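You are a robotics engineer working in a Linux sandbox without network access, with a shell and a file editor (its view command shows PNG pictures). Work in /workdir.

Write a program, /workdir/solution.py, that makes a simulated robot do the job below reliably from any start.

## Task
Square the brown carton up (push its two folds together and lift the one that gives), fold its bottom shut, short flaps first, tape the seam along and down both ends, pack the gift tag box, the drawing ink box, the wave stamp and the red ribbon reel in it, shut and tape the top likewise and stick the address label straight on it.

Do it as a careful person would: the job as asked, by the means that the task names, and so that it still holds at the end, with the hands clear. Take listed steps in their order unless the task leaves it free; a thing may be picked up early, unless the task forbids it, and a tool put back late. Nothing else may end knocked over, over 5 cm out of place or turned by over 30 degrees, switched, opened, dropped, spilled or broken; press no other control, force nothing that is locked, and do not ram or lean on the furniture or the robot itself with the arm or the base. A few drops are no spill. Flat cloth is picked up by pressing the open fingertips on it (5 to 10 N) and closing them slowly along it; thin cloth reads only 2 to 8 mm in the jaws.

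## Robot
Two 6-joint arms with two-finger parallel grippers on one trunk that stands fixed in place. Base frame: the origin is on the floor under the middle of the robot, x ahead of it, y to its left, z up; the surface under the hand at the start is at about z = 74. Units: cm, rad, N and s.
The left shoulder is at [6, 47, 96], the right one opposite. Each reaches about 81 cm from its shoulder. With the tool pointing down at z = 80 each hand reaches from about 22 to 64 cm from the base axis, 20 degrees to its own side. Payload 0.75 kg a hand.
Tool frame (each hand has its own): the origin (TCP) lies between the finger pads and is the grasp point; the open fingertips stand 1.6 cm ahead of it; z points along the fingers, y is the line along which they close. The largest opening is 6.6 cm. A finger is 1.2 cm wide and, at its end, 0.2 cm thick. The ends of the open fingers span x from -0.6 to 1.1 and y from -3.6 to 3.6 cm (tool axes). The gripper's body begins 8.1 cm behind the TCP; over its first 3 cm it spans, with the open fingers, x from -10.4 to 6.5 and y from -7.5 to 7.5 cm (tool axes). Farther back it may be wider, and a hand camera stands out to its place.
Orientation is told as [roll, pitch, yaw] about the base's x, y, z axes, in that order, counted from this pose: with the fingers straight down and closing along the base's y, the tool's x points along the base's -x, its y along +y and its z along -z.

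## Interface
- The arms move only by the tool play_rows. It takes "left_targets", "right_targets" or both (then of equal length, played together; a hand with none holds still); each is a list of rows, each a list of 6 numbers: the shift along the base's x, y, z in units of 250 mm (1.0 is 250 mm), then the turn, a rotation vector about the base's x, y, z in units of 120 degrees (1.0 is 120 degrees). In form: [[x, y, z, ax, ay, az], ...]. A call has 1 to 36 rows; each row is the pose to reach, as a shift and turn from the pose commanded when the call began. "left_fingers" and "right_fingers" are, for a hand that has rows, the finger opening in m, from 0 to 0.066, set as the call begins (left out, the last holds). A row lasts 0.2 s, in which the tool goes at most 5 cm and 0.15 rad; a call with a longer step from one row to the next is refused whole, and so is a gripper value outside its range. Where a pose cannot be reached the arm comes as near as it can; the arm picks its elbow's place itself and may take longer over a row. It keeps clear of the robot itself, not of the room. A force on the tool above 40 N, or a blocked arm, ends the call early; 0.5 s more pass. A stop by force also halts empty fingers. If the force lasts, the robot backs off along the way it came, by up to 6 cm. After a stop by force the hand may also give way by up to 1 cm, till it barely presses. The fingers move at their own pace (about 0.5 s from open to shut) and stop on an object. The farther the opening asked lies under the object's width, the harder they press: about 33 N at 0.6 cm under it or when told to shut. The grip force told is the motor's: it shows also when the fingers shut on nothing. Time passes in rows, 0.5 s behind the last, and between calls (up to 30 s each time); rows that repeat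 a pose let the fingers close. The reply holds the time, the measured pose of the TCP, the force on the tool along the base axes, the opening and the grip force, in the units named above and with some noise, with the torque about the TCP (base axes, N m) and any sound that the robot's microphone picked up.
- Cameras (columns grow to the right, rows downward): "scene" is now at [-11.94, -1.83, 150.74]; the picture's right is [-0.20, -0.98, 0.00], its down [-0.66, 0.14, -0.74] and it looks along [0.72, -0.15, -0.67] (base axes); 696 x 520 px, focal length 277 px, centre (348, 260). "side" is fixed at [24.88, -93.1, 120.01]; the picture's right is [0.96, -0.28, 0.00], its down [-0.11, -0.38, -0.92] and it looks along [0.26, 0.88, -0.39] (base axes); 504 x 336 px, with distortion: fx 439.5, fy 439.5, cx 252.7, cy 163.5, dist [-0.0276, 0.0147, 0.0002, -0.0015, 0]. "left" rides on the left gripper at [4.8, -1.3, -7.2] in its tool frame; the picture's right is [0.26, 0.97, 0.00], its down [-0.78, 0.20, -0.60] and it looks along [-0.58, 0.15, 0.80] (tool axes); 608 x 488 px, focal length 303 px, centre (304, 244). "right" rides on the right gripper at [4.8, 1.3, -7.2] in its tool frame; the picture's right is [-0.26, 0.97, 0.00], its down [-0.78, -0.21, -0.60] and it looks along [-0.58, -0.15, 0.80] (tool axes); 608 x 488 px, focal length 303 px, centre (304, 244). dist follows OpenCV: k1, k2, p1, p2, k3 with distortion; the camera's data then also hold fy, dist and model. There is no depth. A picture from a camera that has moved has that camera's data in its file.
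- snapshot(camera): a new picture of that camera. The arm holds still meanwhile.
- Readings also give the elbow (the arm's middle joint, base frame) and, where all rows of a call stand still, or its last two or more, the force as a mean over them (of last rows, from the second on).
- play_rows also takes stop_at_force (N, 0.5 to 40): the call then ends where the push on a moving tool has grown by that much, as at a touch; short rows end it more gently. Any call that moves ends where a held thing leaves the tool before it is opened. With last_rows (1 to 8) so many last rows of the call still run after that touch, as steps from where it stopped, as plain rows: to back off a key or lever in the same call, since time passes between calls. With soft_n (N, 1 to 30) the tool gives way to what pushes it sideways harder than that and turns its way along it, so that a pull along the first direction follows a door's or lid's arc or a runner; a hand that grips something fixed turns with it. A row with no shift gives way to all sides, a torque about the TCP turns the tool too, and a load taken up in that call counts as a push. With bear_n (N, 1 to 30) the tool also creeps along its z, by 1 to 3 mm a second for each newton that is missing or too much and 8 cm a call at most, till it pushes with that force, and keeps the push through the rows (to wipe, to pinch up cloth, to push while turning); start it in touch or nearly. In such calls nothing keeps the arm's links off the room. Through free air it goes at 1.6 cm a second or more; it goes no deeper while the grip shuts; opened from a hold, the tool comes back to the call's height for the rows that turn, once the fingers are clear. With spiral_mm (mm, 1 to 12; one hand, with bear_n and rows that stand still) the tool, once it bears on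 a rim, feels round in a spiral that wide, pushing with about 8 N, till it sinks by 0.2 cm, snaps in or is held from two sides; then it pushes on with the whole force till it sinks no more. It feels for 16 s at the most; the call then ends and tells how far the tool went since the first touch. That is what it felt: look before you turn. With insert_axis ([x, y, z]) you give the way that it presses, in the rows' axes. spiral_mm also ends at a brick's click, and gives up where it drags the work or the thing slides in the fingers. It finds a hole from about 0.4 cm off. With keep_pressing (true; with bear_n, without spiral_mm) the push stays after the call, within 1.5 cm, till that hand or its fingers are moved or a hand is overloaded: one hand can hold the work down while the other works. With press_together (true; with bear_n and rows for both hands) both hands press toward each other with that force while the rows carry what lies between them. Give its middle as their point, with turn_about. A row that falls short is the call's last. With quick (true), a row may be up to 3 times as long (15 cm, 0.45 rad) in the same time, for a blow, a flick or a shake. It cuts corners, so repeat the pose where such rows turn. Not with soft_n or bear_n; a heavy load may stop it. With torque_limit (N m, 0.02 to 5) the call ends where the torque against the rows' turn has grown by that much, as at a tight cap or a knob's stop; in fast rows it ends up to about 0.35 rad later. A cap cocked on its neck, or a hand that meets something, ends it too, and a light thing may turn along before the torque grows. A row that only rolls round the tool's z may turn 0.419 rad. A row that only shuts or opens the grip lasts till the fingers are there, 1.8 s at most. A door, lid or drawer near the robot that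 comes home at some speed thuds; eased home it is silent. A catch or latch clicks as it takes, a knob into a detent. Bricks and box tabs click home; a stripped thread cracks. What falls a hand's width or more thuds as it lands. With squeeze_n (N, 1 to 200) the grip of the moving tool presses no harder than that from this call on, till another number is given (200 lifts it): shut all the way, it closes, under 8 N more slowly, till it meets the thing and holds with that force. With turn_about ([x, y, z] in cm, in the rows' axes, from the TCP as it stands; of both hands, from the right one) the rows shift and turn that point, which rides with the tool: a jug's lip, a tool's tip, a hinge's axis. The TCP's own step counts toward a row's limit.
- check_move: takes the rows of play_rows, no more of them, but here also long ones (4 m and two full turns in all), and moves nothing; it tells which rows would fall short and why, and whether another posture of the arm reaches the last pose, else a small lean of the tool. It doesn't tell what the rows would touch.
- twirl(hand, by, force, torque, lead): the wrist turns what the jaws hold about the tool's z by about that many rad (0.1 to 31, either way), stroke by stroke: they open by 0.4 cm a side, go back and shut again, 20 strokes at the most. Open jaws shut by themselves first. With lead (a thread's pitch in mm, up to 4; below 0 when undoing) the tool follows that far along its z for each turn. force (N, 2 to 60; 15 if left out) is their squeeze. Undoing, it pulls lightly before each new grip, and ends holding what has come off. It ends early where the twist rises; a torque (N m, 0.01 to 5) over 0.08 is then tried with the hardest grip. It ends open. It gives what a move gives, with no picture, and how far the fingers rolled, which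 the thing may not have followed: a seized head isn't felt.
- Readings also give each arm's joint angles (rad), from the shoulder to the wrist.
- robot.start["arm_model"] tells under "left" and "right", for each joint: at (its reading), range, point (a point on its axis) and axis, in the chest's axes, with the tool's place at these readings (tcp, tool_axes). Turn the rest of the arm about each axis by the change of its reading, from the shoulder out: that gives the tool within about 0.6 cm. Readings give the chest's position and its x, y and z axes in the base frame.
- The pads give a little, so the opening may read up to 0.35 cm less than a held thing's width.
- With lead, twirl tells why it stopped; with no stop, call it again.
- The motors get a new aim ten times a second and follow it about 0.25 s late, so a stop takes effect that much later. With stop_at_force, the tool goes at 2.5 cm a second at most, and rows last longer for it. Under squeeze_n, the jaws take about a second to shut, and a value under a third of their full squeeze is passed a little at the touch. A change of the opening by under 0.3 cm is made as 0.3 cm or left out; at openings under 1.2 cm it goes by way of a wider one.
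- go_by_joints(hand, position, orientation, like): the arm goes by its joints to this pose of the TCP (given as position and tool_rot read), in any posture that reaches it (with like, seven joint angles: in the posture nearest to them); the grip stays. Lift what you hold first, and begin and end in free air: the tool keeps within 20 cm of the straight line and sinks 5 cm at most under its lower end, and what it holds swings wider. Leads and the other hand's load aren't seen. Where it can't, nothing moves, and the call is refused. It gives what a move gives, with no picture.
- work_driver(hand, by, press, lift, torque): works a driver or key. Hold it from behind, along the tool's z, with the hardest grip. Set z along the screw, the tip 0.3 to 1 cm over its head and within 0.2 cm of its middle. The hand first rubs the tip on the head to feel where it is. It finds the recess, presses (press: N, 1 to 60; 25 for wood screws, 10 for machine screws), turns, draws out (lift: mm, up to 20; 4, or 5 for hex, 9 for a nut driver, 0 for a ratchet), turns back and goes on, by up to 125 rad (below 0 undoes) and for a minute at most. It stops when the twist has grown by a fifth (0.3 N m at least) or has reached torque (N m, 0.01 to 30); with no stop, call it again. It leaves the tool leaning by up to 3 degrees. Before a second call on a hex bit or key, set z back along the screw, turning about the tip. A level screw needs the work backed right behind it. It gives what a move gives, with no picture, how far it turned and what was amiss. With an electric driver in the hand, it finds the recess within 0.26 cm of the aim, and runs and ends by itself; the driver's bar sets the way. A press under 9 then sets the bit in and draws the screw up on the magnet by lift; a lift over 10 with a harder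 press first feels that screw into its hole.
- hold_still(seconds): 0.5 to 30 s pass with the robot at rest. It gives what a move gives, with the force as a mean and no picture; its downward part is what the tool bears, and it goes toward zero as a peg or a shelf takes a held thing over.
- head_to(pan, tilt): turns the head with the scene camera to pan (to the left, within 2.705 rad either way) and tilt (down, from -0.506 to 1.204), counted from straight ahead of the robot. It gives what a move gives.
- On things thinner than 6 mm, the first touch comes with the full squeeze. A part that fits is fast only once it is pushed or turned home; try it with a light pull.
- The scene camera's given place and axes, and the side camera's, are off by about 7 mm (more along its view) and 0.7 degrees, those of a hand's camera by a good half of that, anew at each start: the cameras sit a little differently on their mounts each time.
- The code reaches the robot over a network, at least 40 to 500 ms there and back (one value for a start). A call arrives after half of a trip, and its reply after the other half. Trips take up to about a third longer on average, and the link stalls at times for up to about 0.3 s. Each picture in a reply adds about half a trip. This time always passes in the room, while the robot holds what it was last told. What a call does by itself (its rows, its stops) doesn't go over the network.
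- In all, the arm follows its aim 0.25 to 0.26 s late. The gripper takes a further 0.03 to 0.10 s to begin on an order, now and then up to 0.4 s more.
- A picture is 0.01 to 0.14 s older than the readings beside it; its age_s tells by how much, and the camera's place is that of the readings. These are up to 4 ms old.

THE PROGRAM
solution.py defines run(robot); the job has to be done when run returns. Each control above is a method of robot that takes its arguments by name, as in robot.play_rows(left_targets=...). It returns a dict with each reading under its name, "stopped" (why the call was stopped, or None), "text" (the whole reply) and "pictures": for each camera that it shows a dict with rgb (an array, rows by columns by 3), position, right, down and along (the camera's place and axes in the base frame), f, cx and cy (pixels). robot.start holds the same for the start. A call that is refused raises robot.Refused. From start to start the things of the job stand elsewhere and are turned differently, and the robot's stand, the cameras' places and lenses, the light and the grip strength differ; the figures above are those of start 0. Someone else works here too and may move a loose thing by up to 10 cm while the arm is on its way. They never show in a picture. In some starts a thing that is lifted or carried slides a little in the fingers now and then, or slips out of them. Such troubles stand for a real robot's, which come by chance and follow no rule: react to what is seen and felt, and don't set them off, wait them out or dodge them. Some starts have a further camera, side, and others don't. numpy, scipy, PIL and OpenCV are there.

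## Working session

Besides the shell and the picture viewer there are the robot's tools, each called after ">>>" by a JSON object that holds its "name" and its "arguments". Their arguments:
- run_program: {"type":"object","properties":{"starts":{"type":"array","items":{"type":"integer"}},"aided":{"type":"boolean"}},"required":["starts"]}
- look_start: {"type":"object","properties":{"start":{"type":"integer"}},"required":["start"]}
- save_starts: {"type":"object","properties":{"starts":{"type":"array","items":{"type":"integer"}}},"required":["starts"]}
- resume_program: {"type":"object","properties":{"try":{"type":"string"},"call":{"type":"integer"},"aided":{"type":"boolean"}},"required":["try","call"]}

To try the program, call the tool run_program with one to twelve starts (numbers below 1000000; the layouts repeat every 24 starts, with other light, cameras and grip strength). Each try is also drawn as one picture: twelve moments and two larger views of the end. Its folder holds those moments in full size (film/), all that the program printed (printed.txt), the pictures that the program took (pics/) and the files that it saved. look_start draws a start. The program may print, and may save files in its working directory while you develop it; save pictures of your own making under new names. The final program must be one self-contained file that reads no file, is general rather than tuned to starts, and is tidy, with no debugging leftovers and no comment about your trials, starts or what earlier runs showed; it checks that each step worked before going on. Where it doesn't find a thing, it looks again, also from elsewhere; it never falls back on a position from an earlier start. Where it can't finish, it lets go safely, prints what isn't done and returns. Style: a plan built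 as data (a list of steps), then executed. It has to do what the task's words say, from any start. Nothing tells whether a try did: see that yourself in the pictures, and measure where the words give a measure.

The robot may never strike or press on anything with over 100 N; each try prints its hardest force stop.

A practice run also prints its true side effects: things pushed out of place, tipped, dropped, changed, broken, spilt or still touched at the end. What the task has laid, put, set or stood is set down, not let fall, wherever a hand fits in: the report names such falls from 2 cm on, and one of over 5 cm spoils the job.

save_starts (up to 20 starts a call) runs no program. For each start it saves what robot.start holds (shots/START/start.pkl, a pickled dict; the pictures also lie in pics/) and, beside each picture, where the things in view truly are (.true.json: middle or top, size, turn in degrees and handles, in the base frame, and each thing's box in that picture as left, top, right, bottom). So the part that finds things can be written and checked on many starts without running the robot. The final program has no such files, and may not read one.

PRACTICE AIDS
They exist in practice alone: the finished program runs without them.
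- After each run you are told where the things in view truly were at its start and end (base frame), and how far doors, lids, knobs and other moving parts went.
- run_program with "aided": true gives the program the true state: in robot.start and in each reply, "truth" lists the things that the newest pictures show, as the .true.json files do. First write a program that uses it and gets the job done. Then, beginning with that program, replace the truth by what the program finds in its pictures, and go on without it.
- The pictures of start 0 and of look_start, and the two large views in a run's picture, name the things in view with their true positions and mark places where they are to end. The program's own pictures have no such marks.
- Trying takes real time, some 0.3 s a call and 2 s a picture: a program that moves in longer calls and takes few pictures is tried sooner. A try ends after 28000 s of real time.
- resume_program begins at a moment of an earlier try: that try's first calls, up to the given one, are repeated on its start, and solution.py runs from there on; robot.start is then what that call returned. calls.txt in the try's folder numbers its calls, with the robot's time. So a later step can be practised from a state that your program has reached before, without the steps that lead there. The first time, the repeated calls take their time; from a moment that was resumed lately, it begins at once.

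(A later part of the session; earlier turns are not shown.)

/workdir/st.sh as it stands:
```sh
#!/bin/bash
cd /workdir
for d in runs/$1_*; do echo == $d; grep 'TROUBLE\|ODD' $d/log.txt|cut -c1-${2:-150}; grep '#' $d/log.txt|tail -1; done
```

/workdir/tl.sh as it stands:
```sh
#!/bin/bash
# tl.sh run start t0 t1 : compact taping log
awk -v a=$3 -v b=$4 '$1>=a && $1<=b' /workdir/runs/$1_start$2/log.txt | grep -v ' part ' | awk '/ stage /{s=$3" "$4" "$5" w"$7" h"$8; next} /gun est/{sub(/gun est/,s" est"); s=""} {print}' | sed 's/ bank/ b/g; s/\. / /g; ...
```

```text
truly, at the end (base frame, cm): brown carton middle [46.9, -9.6, 79.2], turned -29.0 degrees; gift tag box middle [37.1, -14.0, 76.2], turned 61.0 degrees; brown carton inside top [43.4, -15.9, 74.8], turned -29.0 degrees; drawing ink box middle [45.7, -12.6, 77.1], turned -121.0 degrees; wave stamp middle [47.4, -20.7, 76.1], turned 59.0 degrees; red ribbon reel middle [42.2, -18.0, 75.5], turned -172.0 degrees; address label middle [45.4, -14.1, 84.5], turned -119.0 degrees; blue tape gun middle [56.0, -44.4, 76.9], turned 16.0 degrees; brown carton back wall middle [40.0, -22.3, 79.2], turned to 91.1 degrees (shut 90.0, open 0.0); brown carton back top flap middle [41.8, -19.2, 84.3], turned to 89.9 degrees (shut 90.0, open 0.0); brown carton right top flap middle [49.2, -19.3, 83.9], turned to 90.4 degrees (shut 90.0, open 0.0); brown carton right wall middle [52.3, -21.0, 79.2], turned to 88.9 degrees (shut 90.0, open 0.0); brown carton left top flap middle [37.7, -12.6, 83.9], turned to 90.0 degrees (shut 90.0, open 0.0); brown carton back bottom flap middle [41.8, -19.2, 74.2], turned to 90.0 degrees (shut 90.0, open 0.0); brown carton front top flap middle [45.2, -12.7, 84.3], turned to 90.3 degrees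 (shut 90.0, open 0.0)
truly, parts that move: brown carton back bottom flap turns from 90 (shut) to 0 (open) degrees: 0 at the start, -1.4 to 90.5 on the way, 90 at the end; brown carton front bottom flap turns from 90 (shut) to 0 (open) degrees: 0 at the start, 0 to 90.4 on the way, 90 at the end; brown carton right bottom flap turns from 90 (shut) to 0 (open) degrees: -0 at the start, -0 to 152.6 on the way, 89.7 at the end; brown carton left bottom flap turns from 90 (shut) to 0 (open) degrees: 0 at the start, 0 to 154.1 on the way, 89.7 at the end; brown carton back wall turns from 90 (shut) to 0 (open) degrees: 178 at the start, 45 to 178 on the way, 91.1 at the end; brown carton right wall turns from 90 (shut) to 0 (open) degrees: 2 at the start, 2 to 135 on the way, 88.9 at the end; brown carton left wall turns from 90 (shut) to 0 (open) degrees: 2 at the start, 2 to 135 on the way, 88.9 at the end; brown carton back top flap turns from 90 (shut) to 0 (open) degrees: 0 at the start, -65 to 90.4 on the way, 89.9 at the end
Trouble in "fold the near long bottom flap": stopped in row 2 (left hand): the arm was blocked (hand on someth
All steps are done.
pictures 208 last step: check the label with the hands clear 1058

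start 23: the program ran to its end; ended at 1431 s after 1055 calls; force stops 0; side effects: none; picture: runs/092_start23/film.png
truly, at the start (base frame, cm): gift tag box middle [40.8, 2.7, 75.5], turned 89.0 degrees; brown carton inside top [48.5, -14.0, 81.3], turned -90.0 degrees; drawing ink box middle [50.7, 15.3, 76.7], turned 165.0 degrees; wave stamp middle [55.1, 1.5, 75.3], turned -175.0 degrees; red ribbon reel middle [53.6, 8.3, 75.2], turned 169.0 degrees; address label middle [65.5, 9.0, 81.5], turned -90.0 degrees; brown carton left bottom flap middle [44.8, -11.0, 74.8], turned to 0.0 degrees (shut 90.0, open 0.0); brown carton front bottom flap middle [44.4, -14.0, 74.2], turned to 0.0 degrees (shut 90.0, open 0.0); brown carton back bottom flap middle [44.4, -28.0, 75.1], turned to 0.0 degrees (shut 90.0, open 0.0); brown carton right bottom flap middle [44.8, -31.0, 74.4], turned to -0.0 degrees (shut 90.0, open 0.0); brown carton left wall middle [53.0, -11.0, 74.8], turned to 2.0 degrees (shut 90.0, open 0.0); brown carton back wall middle [53.0, -28.0, 75.1], turned to 178.0 degrees (shut 90.0, open 0.0); brown carton right wall middle [53.0, -31.0, 74.4], turned to 2.0 degrees (shut 90.0, open 0.0); brown carton left top flap middle [61.2, -11.0, 74.8], turned to 0.0 degrees (shut 90.0, open 0.0); brown carton front top flap middle [61.6, -14.0, 74.2], turned to 0.0 degrees (shut 90.0, open 0.0); brown carton back top flap middle [61.6, -28.0, 75.1], turned to 0.0 degrees (shut 90.0, open 0.0)
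truly, at the end (base frame, cm): brown carton middle [46.9, -9.7, 79.2], turned -28.0 degrees; gift tag box middle [37.1, -13.6, 76.2], turned -121.0 degrees; brown carton inside top [43.5, -16.1, 74.8], turned -28.0 degrees; drawing ink box middle [45.9, -12.7, 77.1], turned 152.0 degrees; wave stamp middle [47.9, -20.9, 76.1], turned 59.0 degrees; red ribbon reel middle [41.9, -18.7, 75.5], turned -40.0 degrees; address label middle [45.0, -14.3, 84.5], turned -117.0 degrees; blue tape gun middle [56.5, -49.4, 76.9], turned 10.0 degrees; brown carton back wall middle [40.4, -22.6, 79.2], turned to 91.9 degrees (shut 90.0, open 0.0); brown carton back top flap middle [42.1, -19.5, 84.3], turned to 89.9 degrees (shut 90.0, open 0.0); brown carton right top flap middle [49.4, -19.4, 83.9], turned to 90.0 degrees (shut 90.0, open 0.0); brown carton right wall middle [52.6, -21.0, 79.2], turned to 88.1 degrees (shut 90.0, open 0.0); brown carton left top flap middle [37.9, -13.0, 83.9], turned to 90.0 degrees (shut 90.0, open 0.0); brown carton back bottom flap middle [42.1, -19.5, 74.2], turned to 90.0 degrees (shut 90.0, open 0.0); brown carton front top flap middle [45.2, -12.9, 84.3], turned to 90.3 degrees (shut 90.0, open 0.0)
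truly, parts that move: brown carton left bottom flap turns from 90 (shut) to 0 (open) degrees: 0 at the start, 0 to 155.8 on the way, 89.7 at the end; brown carton front bottom flap turns from 90 (shut) to 0 (open) degrees: 0 at the start, 0 to 90.4 on the way, 90 at the end; brown carton back bottom flap turns from 90 (shut) to 0 (open) degrees: 0 at the start, -1.4 to 90.4 on the way, 90 at the end; brown carton right bottom flap turns from 90 (shut) to 0 (open) degrees: -0 at the start, -0 to 156.6 on the way, 89.7 at the end; brown carton left wall turns from 90 (shut) to 0 (open) degrees: 2 at the start, 2 to 135 on the way, 88.1 at the end; brown carton back wall turns from 90 (shut) to 0 (open) degrees: 178 at the start, 45 to 178 on the way, 91.9 at the end; brown carton right wall turns from 90 (shut) to 0 (open) degrees: 2 at the start, 2 to 135 on the way, 88.1 at the end; brown carton left top flap turns from 90 (shut) to 0 (open) degrees: 0 at the start, -3.2 to 150 on the way, 90 at the end
Trouble in "fold the far long bottom flap": the flaps do not give
Trouble in "fold the far long bottom flap": the flap is not in the fingers
All steps are done.
pictures 210 last step: check the label with the hands clear 1055

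start 22: the program ran to its end; ended at 1320 s after 976 calls; force stops 0; side effects: none; picture: runs/092_start22/film.png
truly, at the start (base frame, cm): brown carton middle [45.8, -15.4, 74.2], turned -58.0 degrees; gift tag box middle [44.1, 6.7, 75.5], turned -88.0 degrees; brown carton inside top [42.0, -17.7, 81.3], turned -58.0 degrees; drawing ink box middle [34.7, 8.4, 76.7], turned -77.0 degrees; wave stamp middle [65.3, -12.0, 75.3], turned 44.0 degrees; red ribbon reel middle [39.2, 16.8, 75.2], turned 168.0 degrees; address label middle [61.2, 11.7, 81.5], turned -116.0 degrees; brown carton left bottom flap middle [37.2, -17.1, 74.8], turned to 0.0 degrees (shut 90.0, open 0.0); brown carton front bottom flap middle [38.5, -19.9, 74.2], turned to 0.0 degrees (shut 90.0, open 0.0); brown carton back bottom flap middle [45.8, -31.8, 75.1], turned to 0.0 degrees (shut 90.0, open 0.0); brown carton left wall middle [44.2, -12.8, 74.8], turned to 2.0 degrees (shut 90.0, open 0.0); brown carton back wall middle [53.1, -27.3, 75.1], turned to 178.0 degrees (shut 90.0, open 0.0); brown carton right bottom flap middle [47.7, -34.2, 74.4], turned to -0.0 degrees (shut 90.0, open 0.0); brown carton right wall middle [54.7, -29.9, 74.4], turned to 2.0 degrees (shut 90.0, open 0.0); brown carton left top flap middle [51.3, -8.5, 74.8], turned to 0.0 degrees (shut 90.0, open 0.0); brown carton front top flap middle [53.2, -10.9, 74.2], turned to 0.0 degrees (shut 90.0, open 0.0)
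truly, at the end (base frame, cm): brown carton middle [46.0, -9.6, 79.2], turned -30.0 degrees; gift tag box middle [36.4, -13.5, 76.2], turned 62.0 degrees; brown carton inside top [42.5, -15.8, 74.8], turned -30.0 degrees; drawing ink box middle [44.5, -12.5, 77.1], turned -121.0 degrees; wave stamp middle [46.4, -21.0, 76.1], turned -122.0 degrees; red ribbon reel middle [41.0, -18.6, 75.5], turned -40.0 degrees; address label middle [44.0, -14.0, 84.5], turned -120.0 degrees; blue tape gun middle [53.0, -53.4, 76.9], turned 4.0 degrees; brown carton back top flap middle [41.0, -19.2, 84.3], turned to 90.0 degrees (shut 90.0, open 0.0); brown carton back wall middle [39.2, -22.3, 79.2], turned to 91.5 degrees (shut 90.0, open 0.0); brown carton right top flap middle [48.3, -19.3, 83.9], turned to 90.0 degrees (shut 90.0, open 0.0); brown carton right wall middle [51.5, -21.0, 79.2], turned to 88.5 degrees (shut 90.0, open 0.0); brown carton left top flap middle [36.9, -12.6, 83.9], turned to 90.0 degrees (shut 90.0, open 0.0); brown carton back bottom flap middle [41.0, -19.2, 74.2], turned to 90.0 degrees (shut 90.0, open 0.0); brown carton front top flap middle [44.3, -12.7, 84.3], turned to 90.3 degrees (shut 90.0, open 0.0)
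truly, parts that move: brown carton left bottom flap turns from 90 (shut) to 0 (open) degrees: 0 at the start, 0 to 154.8 on the way, 89.7 at the end; brown carton front bottom flap turns from 90 (shut) to 0 (open) degrees: 0 at the start, -0.6 to 90.4 on the way, 90 at the end; brown carton back bottom flap turns from 90 (shut) to 0 (open) degrees: 0 at the start, -1.4 to 90.4 on the way, 90 at the end; brown carton left wall turns from 90 (shut) to 0 (open) degrees: 2 at the start, 2 to 135 on the way, 88.5 at the end; brown carton back wall turns from 90 (shut) to 0 (open) degrees: 178 at the start, 45 to 178 on the way, 91.5 at the end; brown carton right bottom flap turns from 90 (shut) to 0 (open) degrees: -0 at the start, -0 to 152.9 on the way, 89.7 at the end; brown carton right wall turns from 90 (shut) to 0 (open) degrees: 2 at the start, 2 to 135 on the way, 88.5 at the end; brown carton left top flap turns from 90 (shut) to 0 (open) degrees: 0 at the start, 0 to 150 on the way, 90 at the end
Trouble in "fold the near long bottom flap": stopped in row 2 (left hand): the arm was blocked (hand on someth
All steps are done.
pictures 205 last step: check the label with the hands clear 976

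start 16: the program ran to its end; ended at 1545 s after 1135 calls; force stops 0; side effects: none; picture: runs/092_start16/film.png
truly, at the start (base frame, cm): brown carton middle [44.0, -8.9, 74.2], turned -96.0 degrees; gift tag box middle [31.6, 12.9, 75.5], turned 161.0 degrees; brown carton inside top [39.6, -8.4, 81.3], turned -96.0 degrees; drawing ink box middle [32.4, 22.5, 76.7], turned 101.0 degrees; wave stamp middle [42.7, 10.4, 75.3], turned 177.0 degrees; red ribbon reel middle [43.6, 17.3, 75.2], turned -77.0 degrees; address label middle [53.5, 11.9, 81.5], turned -104.0 degrees; brown carton left bottom flap middle [36.1, -5.0, 74.8], turned to 0.0 degrees (shut 90.0, open 0.0); brown carton front bottom flap middle [35.4, -7.9, 74.2], turned to 0.0 degrees (shut 90.0, open 0.0); brown carton back bottom flap middle [33.9, -21.8, 75.1], turned to 0.0 degrees (shut 90.0, open 0.0); brown carton left wall middle [44.3, -5.9, 74.8], turned to 2.0 degrees (shut 90.0, open 0.0); brown carton back wall middle [42.5, -22.8, 75.1], turned to 178.0 degrees (shut 90.0, open 0.0); brown carton left top flap middle [52.5, -6.8, 74.8], turned to 0.0 degrees (shut 90.0, open 0.0); brown carton front top flap middle [52.6, -9.8, 74.2], turned to 0.0 degrees (shut 90.0, open 0.0); brown carton back top flap middle [51.1, -23.7, 75.1], turned to 0.0 degrees (shut 90.0, open 0.0); label feeder middle [56.1, 11.3, 77.7], turned -104.0 degrees
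truly, at the end (base frame, cm): brown carton middle [44.5, -7.0, 79.2], turned -24.0 degrees; gift tag box middle [35.0, -11.3, 76.2], turned -115.0 degrees; brown carton inside top [41.6, -13.5, 74.8], turned -24.0 degrees; drawing ink box middle [42.8, -9.7, 77.1], turned -23.0 degrees; wave stamp middle [45.5, -18.1, 76.1], turned -118.0 degrees; red ribbon reel middle [40.1, -16.0, 75.7], turned 96.0 degrees; address label middle [43.0, -11.7, 84.6], turned -113.0 degrees; blue tape gun middle [50.3, -45.8, 76.9], turned 20.0 degrees; label feeder middle [56.1, 11.3, 77.7], turned -104.0 degrees; brown carton back wall middle [39.0, -20.3, 79.2], turned to 91.4 degrees (shut 90.0, open 0.0); brown carton back top flap middle [40.5, -17.0, 84.3], turned to 89.9 degrees (shut 90.0, open 0.0); brown carton left top flap middle [35.7, -10.9, 83.9], turned to 90.0 degrees (shut 90.0, open 0.0); brown carton front top flap middle [43.0, -10.2, 84.3], turned to 90.3 degrees (shut 90.0, open 0.0); brown carton left wall middle [32.4, -9.6, 79.2], turned to 88.6 degrees (shut 90.0, open 0.0); brown carton right wall middle [51.1, -17.7, 79.2], turned to 88.6 degrees (shut 90.0, open 0.0)
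truly, parts that move: brown carton left bottom flap turns from 90 (shut) to 0 (open) degrees: 0 at the start, 0 to 149.3 on the way, 89.7 at the end; brown carton front bottom flap turns from 90 (shut) to 0 (open) degrees: 0 at the start, -0.5 to 90.4 on the way, 90 at the end; brown carton back bottom flap turns from 90 (shut) to 0 (open) degrees: 0 at the start, -1.4 to 90.4 on the way, 90 at the end; brown carton left wall turns from 90 (shut) to 0 (open) degrees: 2 at the start, 2 to 135 on the way, 88.6 at the end; brown carton back wall turns from 90 (shut) to 0 (open) degrees: 178 at the start, 45 to 178 on the way, 91.4 at the end; brown carton left top flap turns from 90 (shut) to 0 (open) degrees: 0 at the start, 0 to 149.7 on the way, 90 at the end; brown carton front top flap turns from 90 (shut) to 0 (open) degrees: 0 at the start, -65.5 to 90.4 on the way, 90.3 at the end; brown carton back top flap turns from 90 (shut) to 0 (open) degrees: 0 at the start, -67.9 to 90.3 on the way, 89.9 at the end
Trouble in "square the carton up": the fold has not lifted
All steps are done.
pictures 209 last step: check the label with the hands clear 1135

start 2: the program ran to its end; ended at 1287 s after 942 calls; force stops 0; side effects: none; picture: runs/092_start2/film.png
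truly, at the start (base frame, cm): brown carton middle [42.1, -20.0, 74.2], turned -64.0 degrees; gift tag box middle [40.9, -1.5, 75.5], turned 42.0 degrees; brown carton inside top [38.1, -22.0, 81.3], turned -64.0 degrees; drawing ink box middle [36.1, 8.6, 76.7], turned -2.0 degrees; wave stamp middle [63.5, -19.9, 75.3], turned -174.0 degrees; red ribbon reel middle [47.4, 8.0, 75.2], turned -93.0 degrees; address label middle [58.8, 2.6, 81.5], turned -83.0 degrees; brown carton left bottom flap middle [33.4, -20.9, 74.8], turned to 0.0 degrees (shut 90.0, open 0.0); brown carton front bottom flap middle [34.3, -23.8, 74.2], turned to 0.0 degrees (shut 90.0, open 0.0); brown carton left wall middle [40.8, -17.3, 74.8], turned to 2.0 degrees (shut 90.0, open 0.0); brown carton back bottom flap middle [40.5, -36.4, 75.1], turned to 0.0 degrees (shut 90.0, open 0.0); brown carton back wall middle [48.3, -32.6, 75.1], turned to 178.0 degrees (shut 90.0, open 0.0); brown carton right bottom flap middle [42.2, -38.9, 74.4], turned to -0.0 degrees (shut 90.0, open 0.0); brown carton left top flap middle [48.2, -13.7, 74.8], turned to 0.0 degrees (shut 90.0, open 0.0); brown carton front top flap middle [49.9, -16.2, 74.2], turned to 0.0 degrees (shut 90.0, open 0.0); brown carton back top flap middle [56.0, -28.8, 75.1], turned to 0.0 degrees (shut 90.0, open 0.0)
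truly, at the end (base frame, cm): brown carton middle [46.6, -10.0, 79.2], turned -30.0 degrees; gift tag box middle [36.3, -13.2, 76.2], turned -120.0 degrees; brown carton inside top [43.0, -16.2, 74.8], turned -30.0 degrees; drawing ink box middle [44.9, -12.7, 77.1], turned -32.0 degrees; wave stamp middle [46.6, -21.1, 76.1], turned 58.0 degrees; red ribbon reel middle [41.1, -18.6, 75.5], turned 131.0 degrees; address label middle [44.3, -14.1, 84.5], turned -120.0 degrees; blue tape gun middle [48.1, -51.3, 76.9], turned 5.0 degrees; brown carton back top flap middle [41.2, -19.4, 84.3], turned to 89.9 degrees (shut 90.0, open 0.0); brown carton back wall middle [39.4, -22.4, 79.2], turned to 90.0 degrees (shut 90.0, open 0.0); brown carton right top flap middle [48.7, -19.5, 83.9], turned to 90.0 degrees (shut 90.0, open 0.0); brown carton right wall middle [51.8, -21.3, 79.2], turned to 90.0 degrees (shut 90.0, open 0.0); brown carton left top flap middle [37.2, -12.9, 83.9], turned to 90.0 degrees (shut 90.0, open 0.0); brown carton back bottom flap middle [41.2, -19.4, 74.2], turned to 90.0 degrees (shut 90.0, open 0.0); brown carton front top flap middle [44.8, -13.1, 84.3], turned to 90.3 degrees (shut 90.0, open 0.0)
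truly, parts that move: brown carton left bottom flap turns from 90 (shut) to 0 (open) degrees: 0 at the start, 0 to 151.4 on the way, 89.7 at the end; brown carton front bottom flap turns from 90 (shut) to 0 (open) degrees: 0 at the start, -1 to 90.4 on the way, 90 at the end; brown carton left wall turns from 90 (shut) to 0 (open) degrees: 2 at the start, 2 to 135 on the way, 90 at the end; brown carton back bottom flap turns from 90 (shut) to 0 (open) degrees: 0 at the start, -1.3 to 90.4 on the way, 90 at the end; brown carton back wall turns from 90 (shut) to 0 (open) degrees: 178 at the start, 45 to 178 on the way, 90 at the end; brown carton right bottom flap turns from 90 (shut) to 0 (open) degrees: -0 at the start, -0 to 152.5 on the way, 89.7 at the end; brown carton left top flap turns from 90 (shut) to 0 (open) degrees: 0 at the start, 0 to 147.5 on the way, 90 at the end; brown carton front top flap turns from 90 (shut) to 0 (open) degrees: 0 at the start, -65.3 to 90.4 on the way, 90.3 at the end
All steps are done.
pictures 198 last step: check the label with the hands clear 942

start 8: the program ran to its end; ended at 1350 s after 972 calls; force stops 0; side effects: none; picture: runs/092_start8/film.png
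truly, at the start (base frame, cm): brown carton middle [44.3, -17.6, 74.2], turned -93.0 degrees; gift tag box middle [36.8, 7.1, 75.5], turned -90.0 degrees; brown carton inside top [39.9, -17.3, 81.3], turned -93.0 degrees; drawing ink box middle [41.1, 17.4, 76.7], turned -172.0 degrees; wave stamp middle [48.8, -1.2, 75.3], turned 28.0 degrees; red ribbon reel middle [50.9, 6.7, 75.2], turned -94.0 degrees; address label middle [60.3, 13.6, 81.5], turned -90.0 degrees; brown carton left bottom flap middle [36.3, -14.1, 74.8], turned to 0.0 degrees (shut 90.0, open 0.0); brown carton front bottom flap middle [35.7, -17.1, 74.2], turned to 0.0 degrees (shut 90.0, open 0.0); brown carton left wall middle [44.5, -14.6, 74.8], turned to 2.0 degrees (shut 90.0, open 0.0); brown carton back bottom flap middle [35.0, -31.1, 75.1], turned to 0.0 degrees (shut 90.0, open 0.0); brown carton back wall middle [43.6, -31.6, 75.1], turned to 178.0 degrees (shut 90.0, open 0.0); brown carton right bottom flap middle [35.2, -34.1, 74.4], turned to -0.0 degrees (shut 90.0, open 0.0); brown carton left top flap middle [52.7, -15.0, 74.8], turned to 0.0 degrees (shut 90.0, open 0.0); brown carton right wall middle [43.4, -34.6, 74.4], turned to 2.0 degrees (shut 90.0, open 0.0); brown carton front top flap middle [52.9, -18.0, 74.2], turned to 0.0 degrees (shut 90.0, open 0.0)
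truly, at the end (base frame, cm): brown carton middle [46.1, -10.1, 79.2], turned -30.0 degrees; gift tag box middle [35.9, -13.6, 76.2], turned 62.0 degrees; brown carton inside top [42.5, -16.3, 74.8], turned -30.0 degrees; drawing ink box middle [44.3, -13.4, 77.1], turned -119.0 degrees; wave stamp middle [45.1, -21.5, 76.1], turned -118.0 degrees; red ribbon reel middle [40.6, -18.6, 75.7], turned 101.0 degrees; address label middle [44.4, -14.2, 84.5], turned -121.0 degrees; blue tape gun middle [51.2, -52.6, 76.9], turned 8.0 degrees; brown carton back top flap middle [41.1, -19.6, 84.3], turned to 89.9 degrees (shut 90.0, open 0.0); brown carton back wall middle [39.3, -22.7, 79.2], turned to 91.9 degrees (shut 90.0, open 0.0); brown carton right top flap middle [48.4, -19.8, 83.9], turned to 90.0 degrees (shut 90.0, open 0.0); brown carton right wall middle [51.5, -21.5, 79.2], turned to 88.1 degrees (shut 90.0, open 0.0); label feeder middle [62.8, 13.6, 77.7], turned -90.0 degrees; brown carton left top flap middle [37.0, -12.9, 83.9], turned to 90.0 degrees (shut 90.0, open 0.0); brown carton back bottom flap middle [41.1, -19.6, 74.2], turned to 90.0 degrees (shut 90.0, open 0.0); brown carton front top flap middle [44.3, -13.1, 84.3], turned to 90.3 degrees (shut 90.0, open 0.0)
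truly, parts that move: brown carton left bottom flap turns from 90 (shut) to 0 (open) degrees: 0 at the start, 0 to 149 on the way, 89.7 at the end; brown carton front bottom flap turns from 90 (shut) to 0 (open) degrees: 0 at the start, 0 to 90.4 on the way, 90 at the end; brown carton left wall turns from 90 (shut) to 0 (open) degrees: 2 at the start, 2 to 135 on the way, 88.1 at the end; brown carton back bottom flap turns from 90 (shut) to 0 (open) degrees: 0 at the start, -1.4 to 90.4 on the way, 90 at the end; brown carton back wall turns from 90 (shut) to 0 (open) degrees: 178 at the start, 45 to 178 on the way, 91.9 at the end; brown carton right bottom flap turns from 90 (shut) to 0 (open) degrees: -0 at the start, -0 to 154.7 on the way, 89.7 at the end; brown carton left top flap turns from 90 (shut) to 0 (open) degrees: 0 at the start, 0 to 149.8 on the way, 90 at the end; brown carton right wall turns from 90 (shut) to 0 (open) degrees: 2 at the start, 2 to 135 on the way, 88.1 at the end
All steps are done.
pictures 200 last step: check the label with the hands clear 972

start 10: the program ran to its end; ended at 1597 s after 1035 calls; force stops 0; side effects: none; picture: runs/092_start10/film.png
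truly, at the start (base frame, cm): brown carton middle [45.2, -12.2, 74.2], turned -98.0 degrees; gift tag box middle [35.0, 7.8, 75.5], turned 63.0 degrees; brown carton inside top [40.8, -11.6, 81.3], turned -98.0 degrees; drawing ink box middle [44.0, 5.8, 76.7], turned 105.0 degrees; wave stamp middle [52.2, 9.1, 75.3], turned -107.0 degrees; red ribbon reel middle [44.5, 16.5, 75.2], turned 88.0 degrees; address label middle [62.5, 11.3, 81.5], turned -108.0 degrees; brown carton front bottom flap middle [36.6, -11.0, 74.2], turned to 0.0 degrees (shut 90.0, open 0.0); brown carton back bottom flap middle [34.7, -24.9, 75.1], turned to 0.0 degrees (shut 90.0, open 0.0); brown carton left bottom flap middle [37.4, -8.1, 74.8], turned to 0.0 degrees (shut 90.0, open 0.0); brown carton right bottom flap middle [34.7, -27.9, 74.4], turned to -0.0 degrees (shut 90.0, open 0.0); brown carton left wall middle [45.6, -9.2, 74.8], turned to 2.0 degrees (shut 90.0, open 0.0); brown carton back wall middle [43.2, -26.1, 75.1], turned to 178.0 degrees (shut 90.0, open 0.0); brown carton left top flap middle [53.8, -10.4, 74.8], turned to 0.0 degrees (shut 90.0, open 0.0); brown carton front top flap middle [53.7, -13.4, 74.2], turned to 0.0 degrees (shut 90.0, open 0.0); brown carton back top flap middle [51.8, -27.3, 75.1], turned to 0.0 degrees (shut 90.0, open 0.0)
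truly, at the end (base frame, cm): brown carton middle [46.5, -9.5, 79.2], turned -29.0 degrees; gift tag box middle [36.5, -13.1, 76.2], turned -118.0 degrees; brown carton inside top [43.0, -15.7, 74.8], turned -29.0 degrees; drawing ink box middle [44.6, -12.2, 77.1], turned 152.0 degrees; wave stamp middle [46.6, -20.4, 76.1], turned 58.0 degrees; red ribbon reel middle [41.2, -18.1, 75.7], turned -151.0 degrees; address label middle [44.3, -14.2, 84.5], turned -118.0 degrees; blue tape gun middle [52.6, -50.7, 76.9], turned 16.0 degrees; brown carton back wall middle [40.0, -22.3, 79.2], turned to 92.1 degrees (shut 90.0, open 0.0); brown carton back top flap middle [41.7, -19.1, 84.3], turned to 89.8 degrees (shut 90.0, open 0.0); brown carton right top flap middle [49.0, -19.2, 83.9], turned to 90.0 degrees (shut 90.0, open 0.0); brown carton right wall middle [52.1, -20.8, 79.2], turned to 87.9 degrees (shut 90.0, open 0.0); brown carton left top flap middle [37.5, -12.6, 83.9], turned to 90.0 degrees (shut 90.0, open 0.0); brown carton back bottom flap middle [41.7, -19.1, 74.2], turned to 90.0 degrees (shut 90.0, open 0.0); brown carton front top flap middle [44.8, -12.6, 84.3], turned to 90.3 degrees (shut 90.0, open 0.0); brown carton left wall middle [34.3, -11.0, 79.2], turned to 87.9 degrees (shut 90.0, open 0.0)
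truly, parts that move: brown carton front bottom flap turns from 90 (shut) to 0 (open) degrees: 0 at the start, 0 to 90.4 on the way, 90 at the end; brown carton back bottom flap turns from 90 (shut) to 0 (open) degrees: 0 at the start, -1.4 to 90.4 on the way, 90 at the end; brown carton left bottom flap turns from 90 (shut) to 0 (open) degrees: 0 at the start, 0 to 144.3 on the way, 89.7 at the end; brown carton right bottom flap turns from 90 (shut) to 0 (open) degrees: -0 at the start, -0 to 154.6 on the way, 89.7 at the end; brown carton left wall turns from 90 (shut) to 0 (open) degrees: 2 at the start, 2 to 135 on the way, 87.9 at the end; brown carton back wall turns from 90 (shut) to 0 (open) degrees: 178 at the start, 45 to 178 on the way, 92.1 at the end; brown carton left top flap turns from 90 (shut) to 0 (open) degrees: 0 at the start, 0 to 150 on the way, 90 at the end; brown carton front top flap turns from 90 (shut) to 0 (open) degrees: 0 at the start, -63.9 to 90.4 on the way, 90.3 at the end
All steps are done.
pictures 207 last step: check the label with the hands clear 1035
```

```bash
cd /workdir; ./st.sh 092 | grep -v "cannot reach" | cut -c1-230 | sed 's/; the commanded pose.*\[/ [/' | grep -v '#'; grep -h "blocked" runs/092_start14/text.txt | head -2 | cut -c1-500
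```

```text
== runs/092_start10
== runs/092_start14
675 TROUBLE in fold the near long bottom flap : stopped in row 5 (left hand): the arm was blocked (hand on something outside); the commanded pose is n
== runs/092_start16
392 TROUBLE in square the carton up : the fold has not lifted ['square_carton:1625', 'lift_fold:1539']
== runs/092_start17
580 TROUBLE in fold the near long bottom flap : stopped in row 2 (left hand): the arm was blocked (hand on something outside); the commanded pose is n
== runs/092_start18
494 TROUBLE in fold the near long bottom flap : the flaps do not give ['fold_long_flap:1917', 'fold_in:1851', 'keep_up:1833']
575 TROUBLE in tape the bottom : stopped in row 2 (right hand): the held thing left the tool ['tape_seam:2
603 TROUBLE in tape the bottom : stopped in row 2 (right hand): the held thing left the tool ['tape_seam:2
== runs/092_start2
== runs/092_start21
589 TROUBLE in fold the far long bottom flap : the flaps do not give ['fold_long_flap:1917', 'fold_in:1851', 'keep_up:1833']
== runs/092_start22
439 TROUBLE in fold the near long bottom flap : stopped in row 2 (left hand): the arm was blocked (hand on something outside); the commanded pose is n
== runs/092_start23
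529 TROUBLE in fold the far long bottom flap : the flaps do not give ['fold_long_flap:1917', 'fold_in:1851', 'keep_up:1833']
552 TROUBLE in fold the far long bottom flap : the flap is not in the fingers ['fold_long_flap:1916', 'bring_box:1799', 'swing:1782']
== runs/092_start4
532 TROUBLE in fold the near long bottom flap : the flaps do not give ['fold_long_flap:1917', 'fold_in:1851', 'keep_up:1833']
642 TROUBLE in tape the bottom : the right arm cannot follow its path at [62. -14. 107.] ['tape_seam:2104', 'start_tape:2044', 'roll_tape:1994']
== runs/092_start6
513 TROUBLE in fold the near long bottom flap : the flaps do not give ['fold_long_flap:1917', 'fold_in:1851', 'keep_up:1833']
== runs/092_start8
stopped in row 5 (left hand): the arm was blocked (hand on something outside); the commanded pose is now the measured one
```

```bash
cd /workdir; for s in 14 6; do t=$(grep -m1 'TROUBLE in fold the near' runs/092_start$s/log.txt | cut -d' ' -f1); echo == $s $t; ./tl.sh 092 $s $((t-32)) $((t+25)) 140; awk -v a=$((t-14)) -v b=$((t+1)) '$2>=a && $2<=b' runs/092_start$s/trace.txt | cut -c1-190; done
```

```text
== 14 675
655 box [44.5 -9 -28.7 2.8 0.1 -1 86.9 88] 1.0 0.9 0.8
655 TRUE c [44.3 -9 86.1] ex -29.4  th 87 lb91 rb93
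660 box [44.5 -9 -28.7 2.7 0.3 -1.2 87.3 88] 1.0 0.9 0.8
660 TRUE c [44.2 -9 86.1] ex -29.5  th 87 lb91 rb93
675 STOP stopped in row 5 (left hand): the arm was blocked (hand on something outside); the commanded pose is now the measured on
675 TROUBLE in fold the near long bottom flap : stopped in row 5 (left hand): the arm was blocked (hand on something outside); the commanded
688 box [47.6 -5.7 -30.5 2.9 1.9 9.7 87.9 88] 1.0 0.9 0.9
688 TRUE c [47.4 -5.7 86.1] ex -30.6  th 87 fb9 lb91 rb93
688 flaps (-22, 83) (9, 97) (11, 98) (50, 88) (75, 90)
688 box [47.6 -5.7 -30.5 2.9 1.9 9.7 88.9 88] 1.0 0.9 0.9
688 TRUE c [47.4 -5.7 86.1] ex -30.6  th 87 fb9 lb91 rb93
688 TROUBLE in fold the near long bottom flap : the right hand cannot reach [45 -10 101] ['fold_long_flap:1916', 'bring_box:1799', 'swing:17
697 box [47.6 -5.7 -30.5 2.9 1.9 9.7 89.8 88] 1.0 0.9 0.9
697 TRUE c [47.4 -5.7 86.1] ex -30.6  th 87 fb9 lb91 rb93
697 flaps (-22, 83) (9, 97) (11, 97) (49, 89) (75, 90)
697 box [47.6 -5.7 -30.5 2.9 1.9 9.7 90.7 88] 1.0 0.9 0.9
697 TRUE c [47.4 -5.7 86.1] ex -30.6  th 87 fb9 lb91 rb93
697 TROUBLE in fold the near long bottom flap : the right hand cannot reach [45 -10 101] ['fold_long_flap:1916', 'bring_box:1799', 'swing:17
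359 664 fold_long_flap>fold_in>move L [48.5 -1.3 92.2] d[0.1 -0.1 0.1] F[1 -0 2] w0.0 R [39.9 -16.6 97.9] d[-0 0 -0.1] F[-3 -2 -0] w5.44
360 665 fold_long_flap>fold_in>move L [48.5 -1.3 92.2] d[-0.1 -0.2 -0.1] F[-0 2 1] w0.0 R [40 -16.5 98 ] d[0.1 0.1 0 ] F[-4 -3 -0] w5.44
361 667 fold_long_flap>fold_in>move L [48.5 -1.3 92.2] d[0.2 0.1 -0.3] F[-2 7 -0] w0.0 R [40.7 -15.3 97.6] d[0.2 -0.1 0 ] F[-6 -6 2] w5.44
362 668 fold_long_flap>fold_in>move L [48.5 -1.3 92.2] d[1.2 1.1 -0.6] F[-0 10 -2] w0.0 R [41.4 -14 97 ] d[0.4 -0.5 -0.1] F[-8 -11 4] w5.44
363 670 fold_in>keep_up>stay L [48.5 -1.3 92.2] d[1.5 1.2 -0.6] F[10 9 2] w0.0 R [41.4 -14 97 ] d[0.2 -0.2 -0.1] F[-6 -11 5] w5.44
364 671 fold_in>keep_up>stay L [48.5 -1.3 92.2] d[1.5 1.1 -0.7] F[13 7 -2] w0.0 R [41.4 -14 97 ] d[0.1 -0.1 -0.2] F[-5 -10 3] w5.44
365 673 fold_in>keep_up>stay L [48.5 -1.3 92.2] d[1.5 1.1 -0.6] F[16 4 -2] w0.0 R [41.4 -14 97 ] d[-0 0.1 -0 ] F[-4 -10 3] w5.44
366 675 fold_long_flap>fold_in>move L [51.3 1.2 91.3] d[0 0 0] F[0 1 0] w0.0 R [42.7 -12.3 96.3] d[0 0 0] F[-0 -0 3] w5.44
== 6 513
490 box [43.3 -9 -29 1.6 -0.9 -0 84.4 88] 1.0 0.9 1.0
490 TRUE c [43.2 -9 86.1] ex -29.4  th 87 lb89 rb88
496 box [43.3 -9 -29 1.6 -0.9 -0.2 83.3 88] 1.0 0.9 1.0
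496 TRUE c [43.2 -9 86.1] ex -29.5  th 87 lb89 rb88
513 TROUBLE in fold the near long bottom flap : the flaps do not give ['fold_long_flap:1917', 'fold_in:1851', 'keep_up:1833']
522 box [44.4 -9.9 -22.8 2.1 1.2 21.8 84.5 88] 1.0 0.9 1.0
522 TRUE c [44.3 -10 86.1] ex -22.9  th 87 fb22 lb89
522 flaps (-18, 80) (0, 86) (22, 97) (50, 90) (76, 91)
522 box [44.4 -9.9 -22.8 2.2 1.2 22 84.4 88] 1.0 0.9 1.0
522 TRUE c [44.3 -10 86.1] ex -22.9  th 87 fb22 lb89
522 TROUBLE in fold the near long bottom flap : the right hand cannot reach [43 -13 100] ['fold_long_flap:1916', 'bring_box:1799', 'swing:17
528 box [44.4 -9.9 -22.8 2.2 1.2 22 84.3 88] 1.0 0.9 1.0
528 TRUE c [44.3 -10 86.1] ex -22.9  th 87 fb22 lb89
528 flaps (-18, 80) (1, 86) (22, 97) (50, 90) (76, 91)
528 box [44.4 -9.9 -22.8 2.2 1.2 22 84.4 88] 1.0 0.9 1.0
528 TRUE c [44.3 -10 86.1] ex -22.9  th 87 fb22 lb89
528 TROUBLE in fold the near long bottom flap : the right hand cannot reach [43 -13 100] ['fold_long_flap:1916', 'bring_box:1799', 'swing:17
534 box [44.4 -9.9 -22.8 2.1 1.2 22 84.4 88] 1.0 0.9 1.0
534 TRUE c [44.3 -10 86.1] ex -22.9  th 87 fb22 lb89
534 flaps (-18, 80) (1, 85) (22, 97) (50, 90) (76, 91)
534 box [44.4 -9.9 -22.8 2.1 1.2 22 84.5 88] 1.0 0.9 1.0
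534 TRUE c [44.3 -10 86.1] ex -22.9  th 87 fb22 lb89
534 TROUBLE in fold the near long bottom flap : the right hand cannot reach [43 -13 100] ['fold_long_flap:1916', 'bring_box:1799', 'swing:17
347 499 fold_long_flap>fold_in>move L [47.2 -1.3 92.2] d[-0.2 -0.1 -0.1] F[-2 4 0] w0.0 R [38.9 -16.5 98 ] d[-0 0.1 0.1] F[-3 -3 0] w5.44
348 500 fold_long_flap>fold_in>move L [47.2 -1.3 92.2] d[0.1 0.2 -0.2] F[-0 3 -0] w0.0 R [39.5 -15.4 97.6] d[0 0.1 -0.1] F[-4 -5 2] w5.44
349 502 fold_long_flap>fold_in>move L [47.2 -1.3 92.2] d[0.8 0.9 -0.5] F[-2 11 -0] w0.0 R [40.2 -14.1 97 ] d[0 -0.2 -0.2] F[-6 -8 4] w5.44
350 502 fold_in>keep_up>stay L [47.2 -1.3 92.2] d[0.9 1 -0.6] F[-1 13 -1] w0.0 R [40.2 -14.1 97 ] d[0.2 -0.1 -0.1] F[-7 -10 3] w5.44
351 504 fold_in>keep_up>stay L [47.2 -1.3 92.2] d[1 0.8 -0.5] F[1 13 0] w0.0 R [40.2 -14.1 97 ] d[0.1 -0.2 -0.2] F[-7 -10 3] w5.44
352 504 fold_in>keep_up>stay L [47.2 -1.3 92.2] d[1.2 0.6 -0.5] F[12 8 2] w0.0 R [40.2 -14.1 97 ] d[0.3 -0.2 -0 ] F[-7 -12 2] w5.44
353 506 fold_long_flap>fold_in>move L [47.2 -1.3 92.2] d[2 1.5 -0.9] F[10 11 -3] w0.0 R [41.2 -12.4 96.1] d[0.3 -0.4 0.1] F[-12 -16 9] w5.44
354 507 fold_in>keep_up>stay L [47.2 -1.3 92.2] d[2 1.6 -0.9] F[8 14 -2] w0.0 R [41.2 -12.4 96.1] d[0.3 -0.3 0 ] F[-10 -17 9] w5.44
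355 508 fold_in>keep_up>stay L [47.2 -1.3 92.2] d[2.1 1.7 -0.8] F[6 14 -3] w0.0 R [41.2 -12.4 96.1] d[0.3 -0.2 0 ] F[-9 -16 7] w5.44
356 509 fold_in>keep_up>stay L [47.2 -1.3 92.2] d[2.1 1.7 -0.9] F[3 16 -4] w0.0 R [41.2 -12.4 96.1] d[0.3 -0.1 0.1] F[-7 -14 8] w5.44
357 510 fold_long_flap>fold_in>move L [47.2 -1.3 92.2] d[3.2 2.9 -0.9] F[5 14 -2] w0.0 R [42.2 -10.5 95 ] d[0.5 -0.7 0.4] F[-13 -21 14] w5.44
358 513 fold_in>keep_up>move L [48.5 1.1 97.9] d[-1.7 -1.7 -0.7] F[1 -0 -4] w0.0 R [37.6 -18.9 98 ] d[-0.7 0.9 0.2] F[4 3 -2] w5.44
359 514 attempt>recover>stay L [48.5 1.1 97.9] d[0.2 0.1 0.5] F[-7 5 -2] w0.0 R [37.6 -18.9 98 ] d[-0.3 -0.1 0.1] F[-3 -1 -1] w5.44
```

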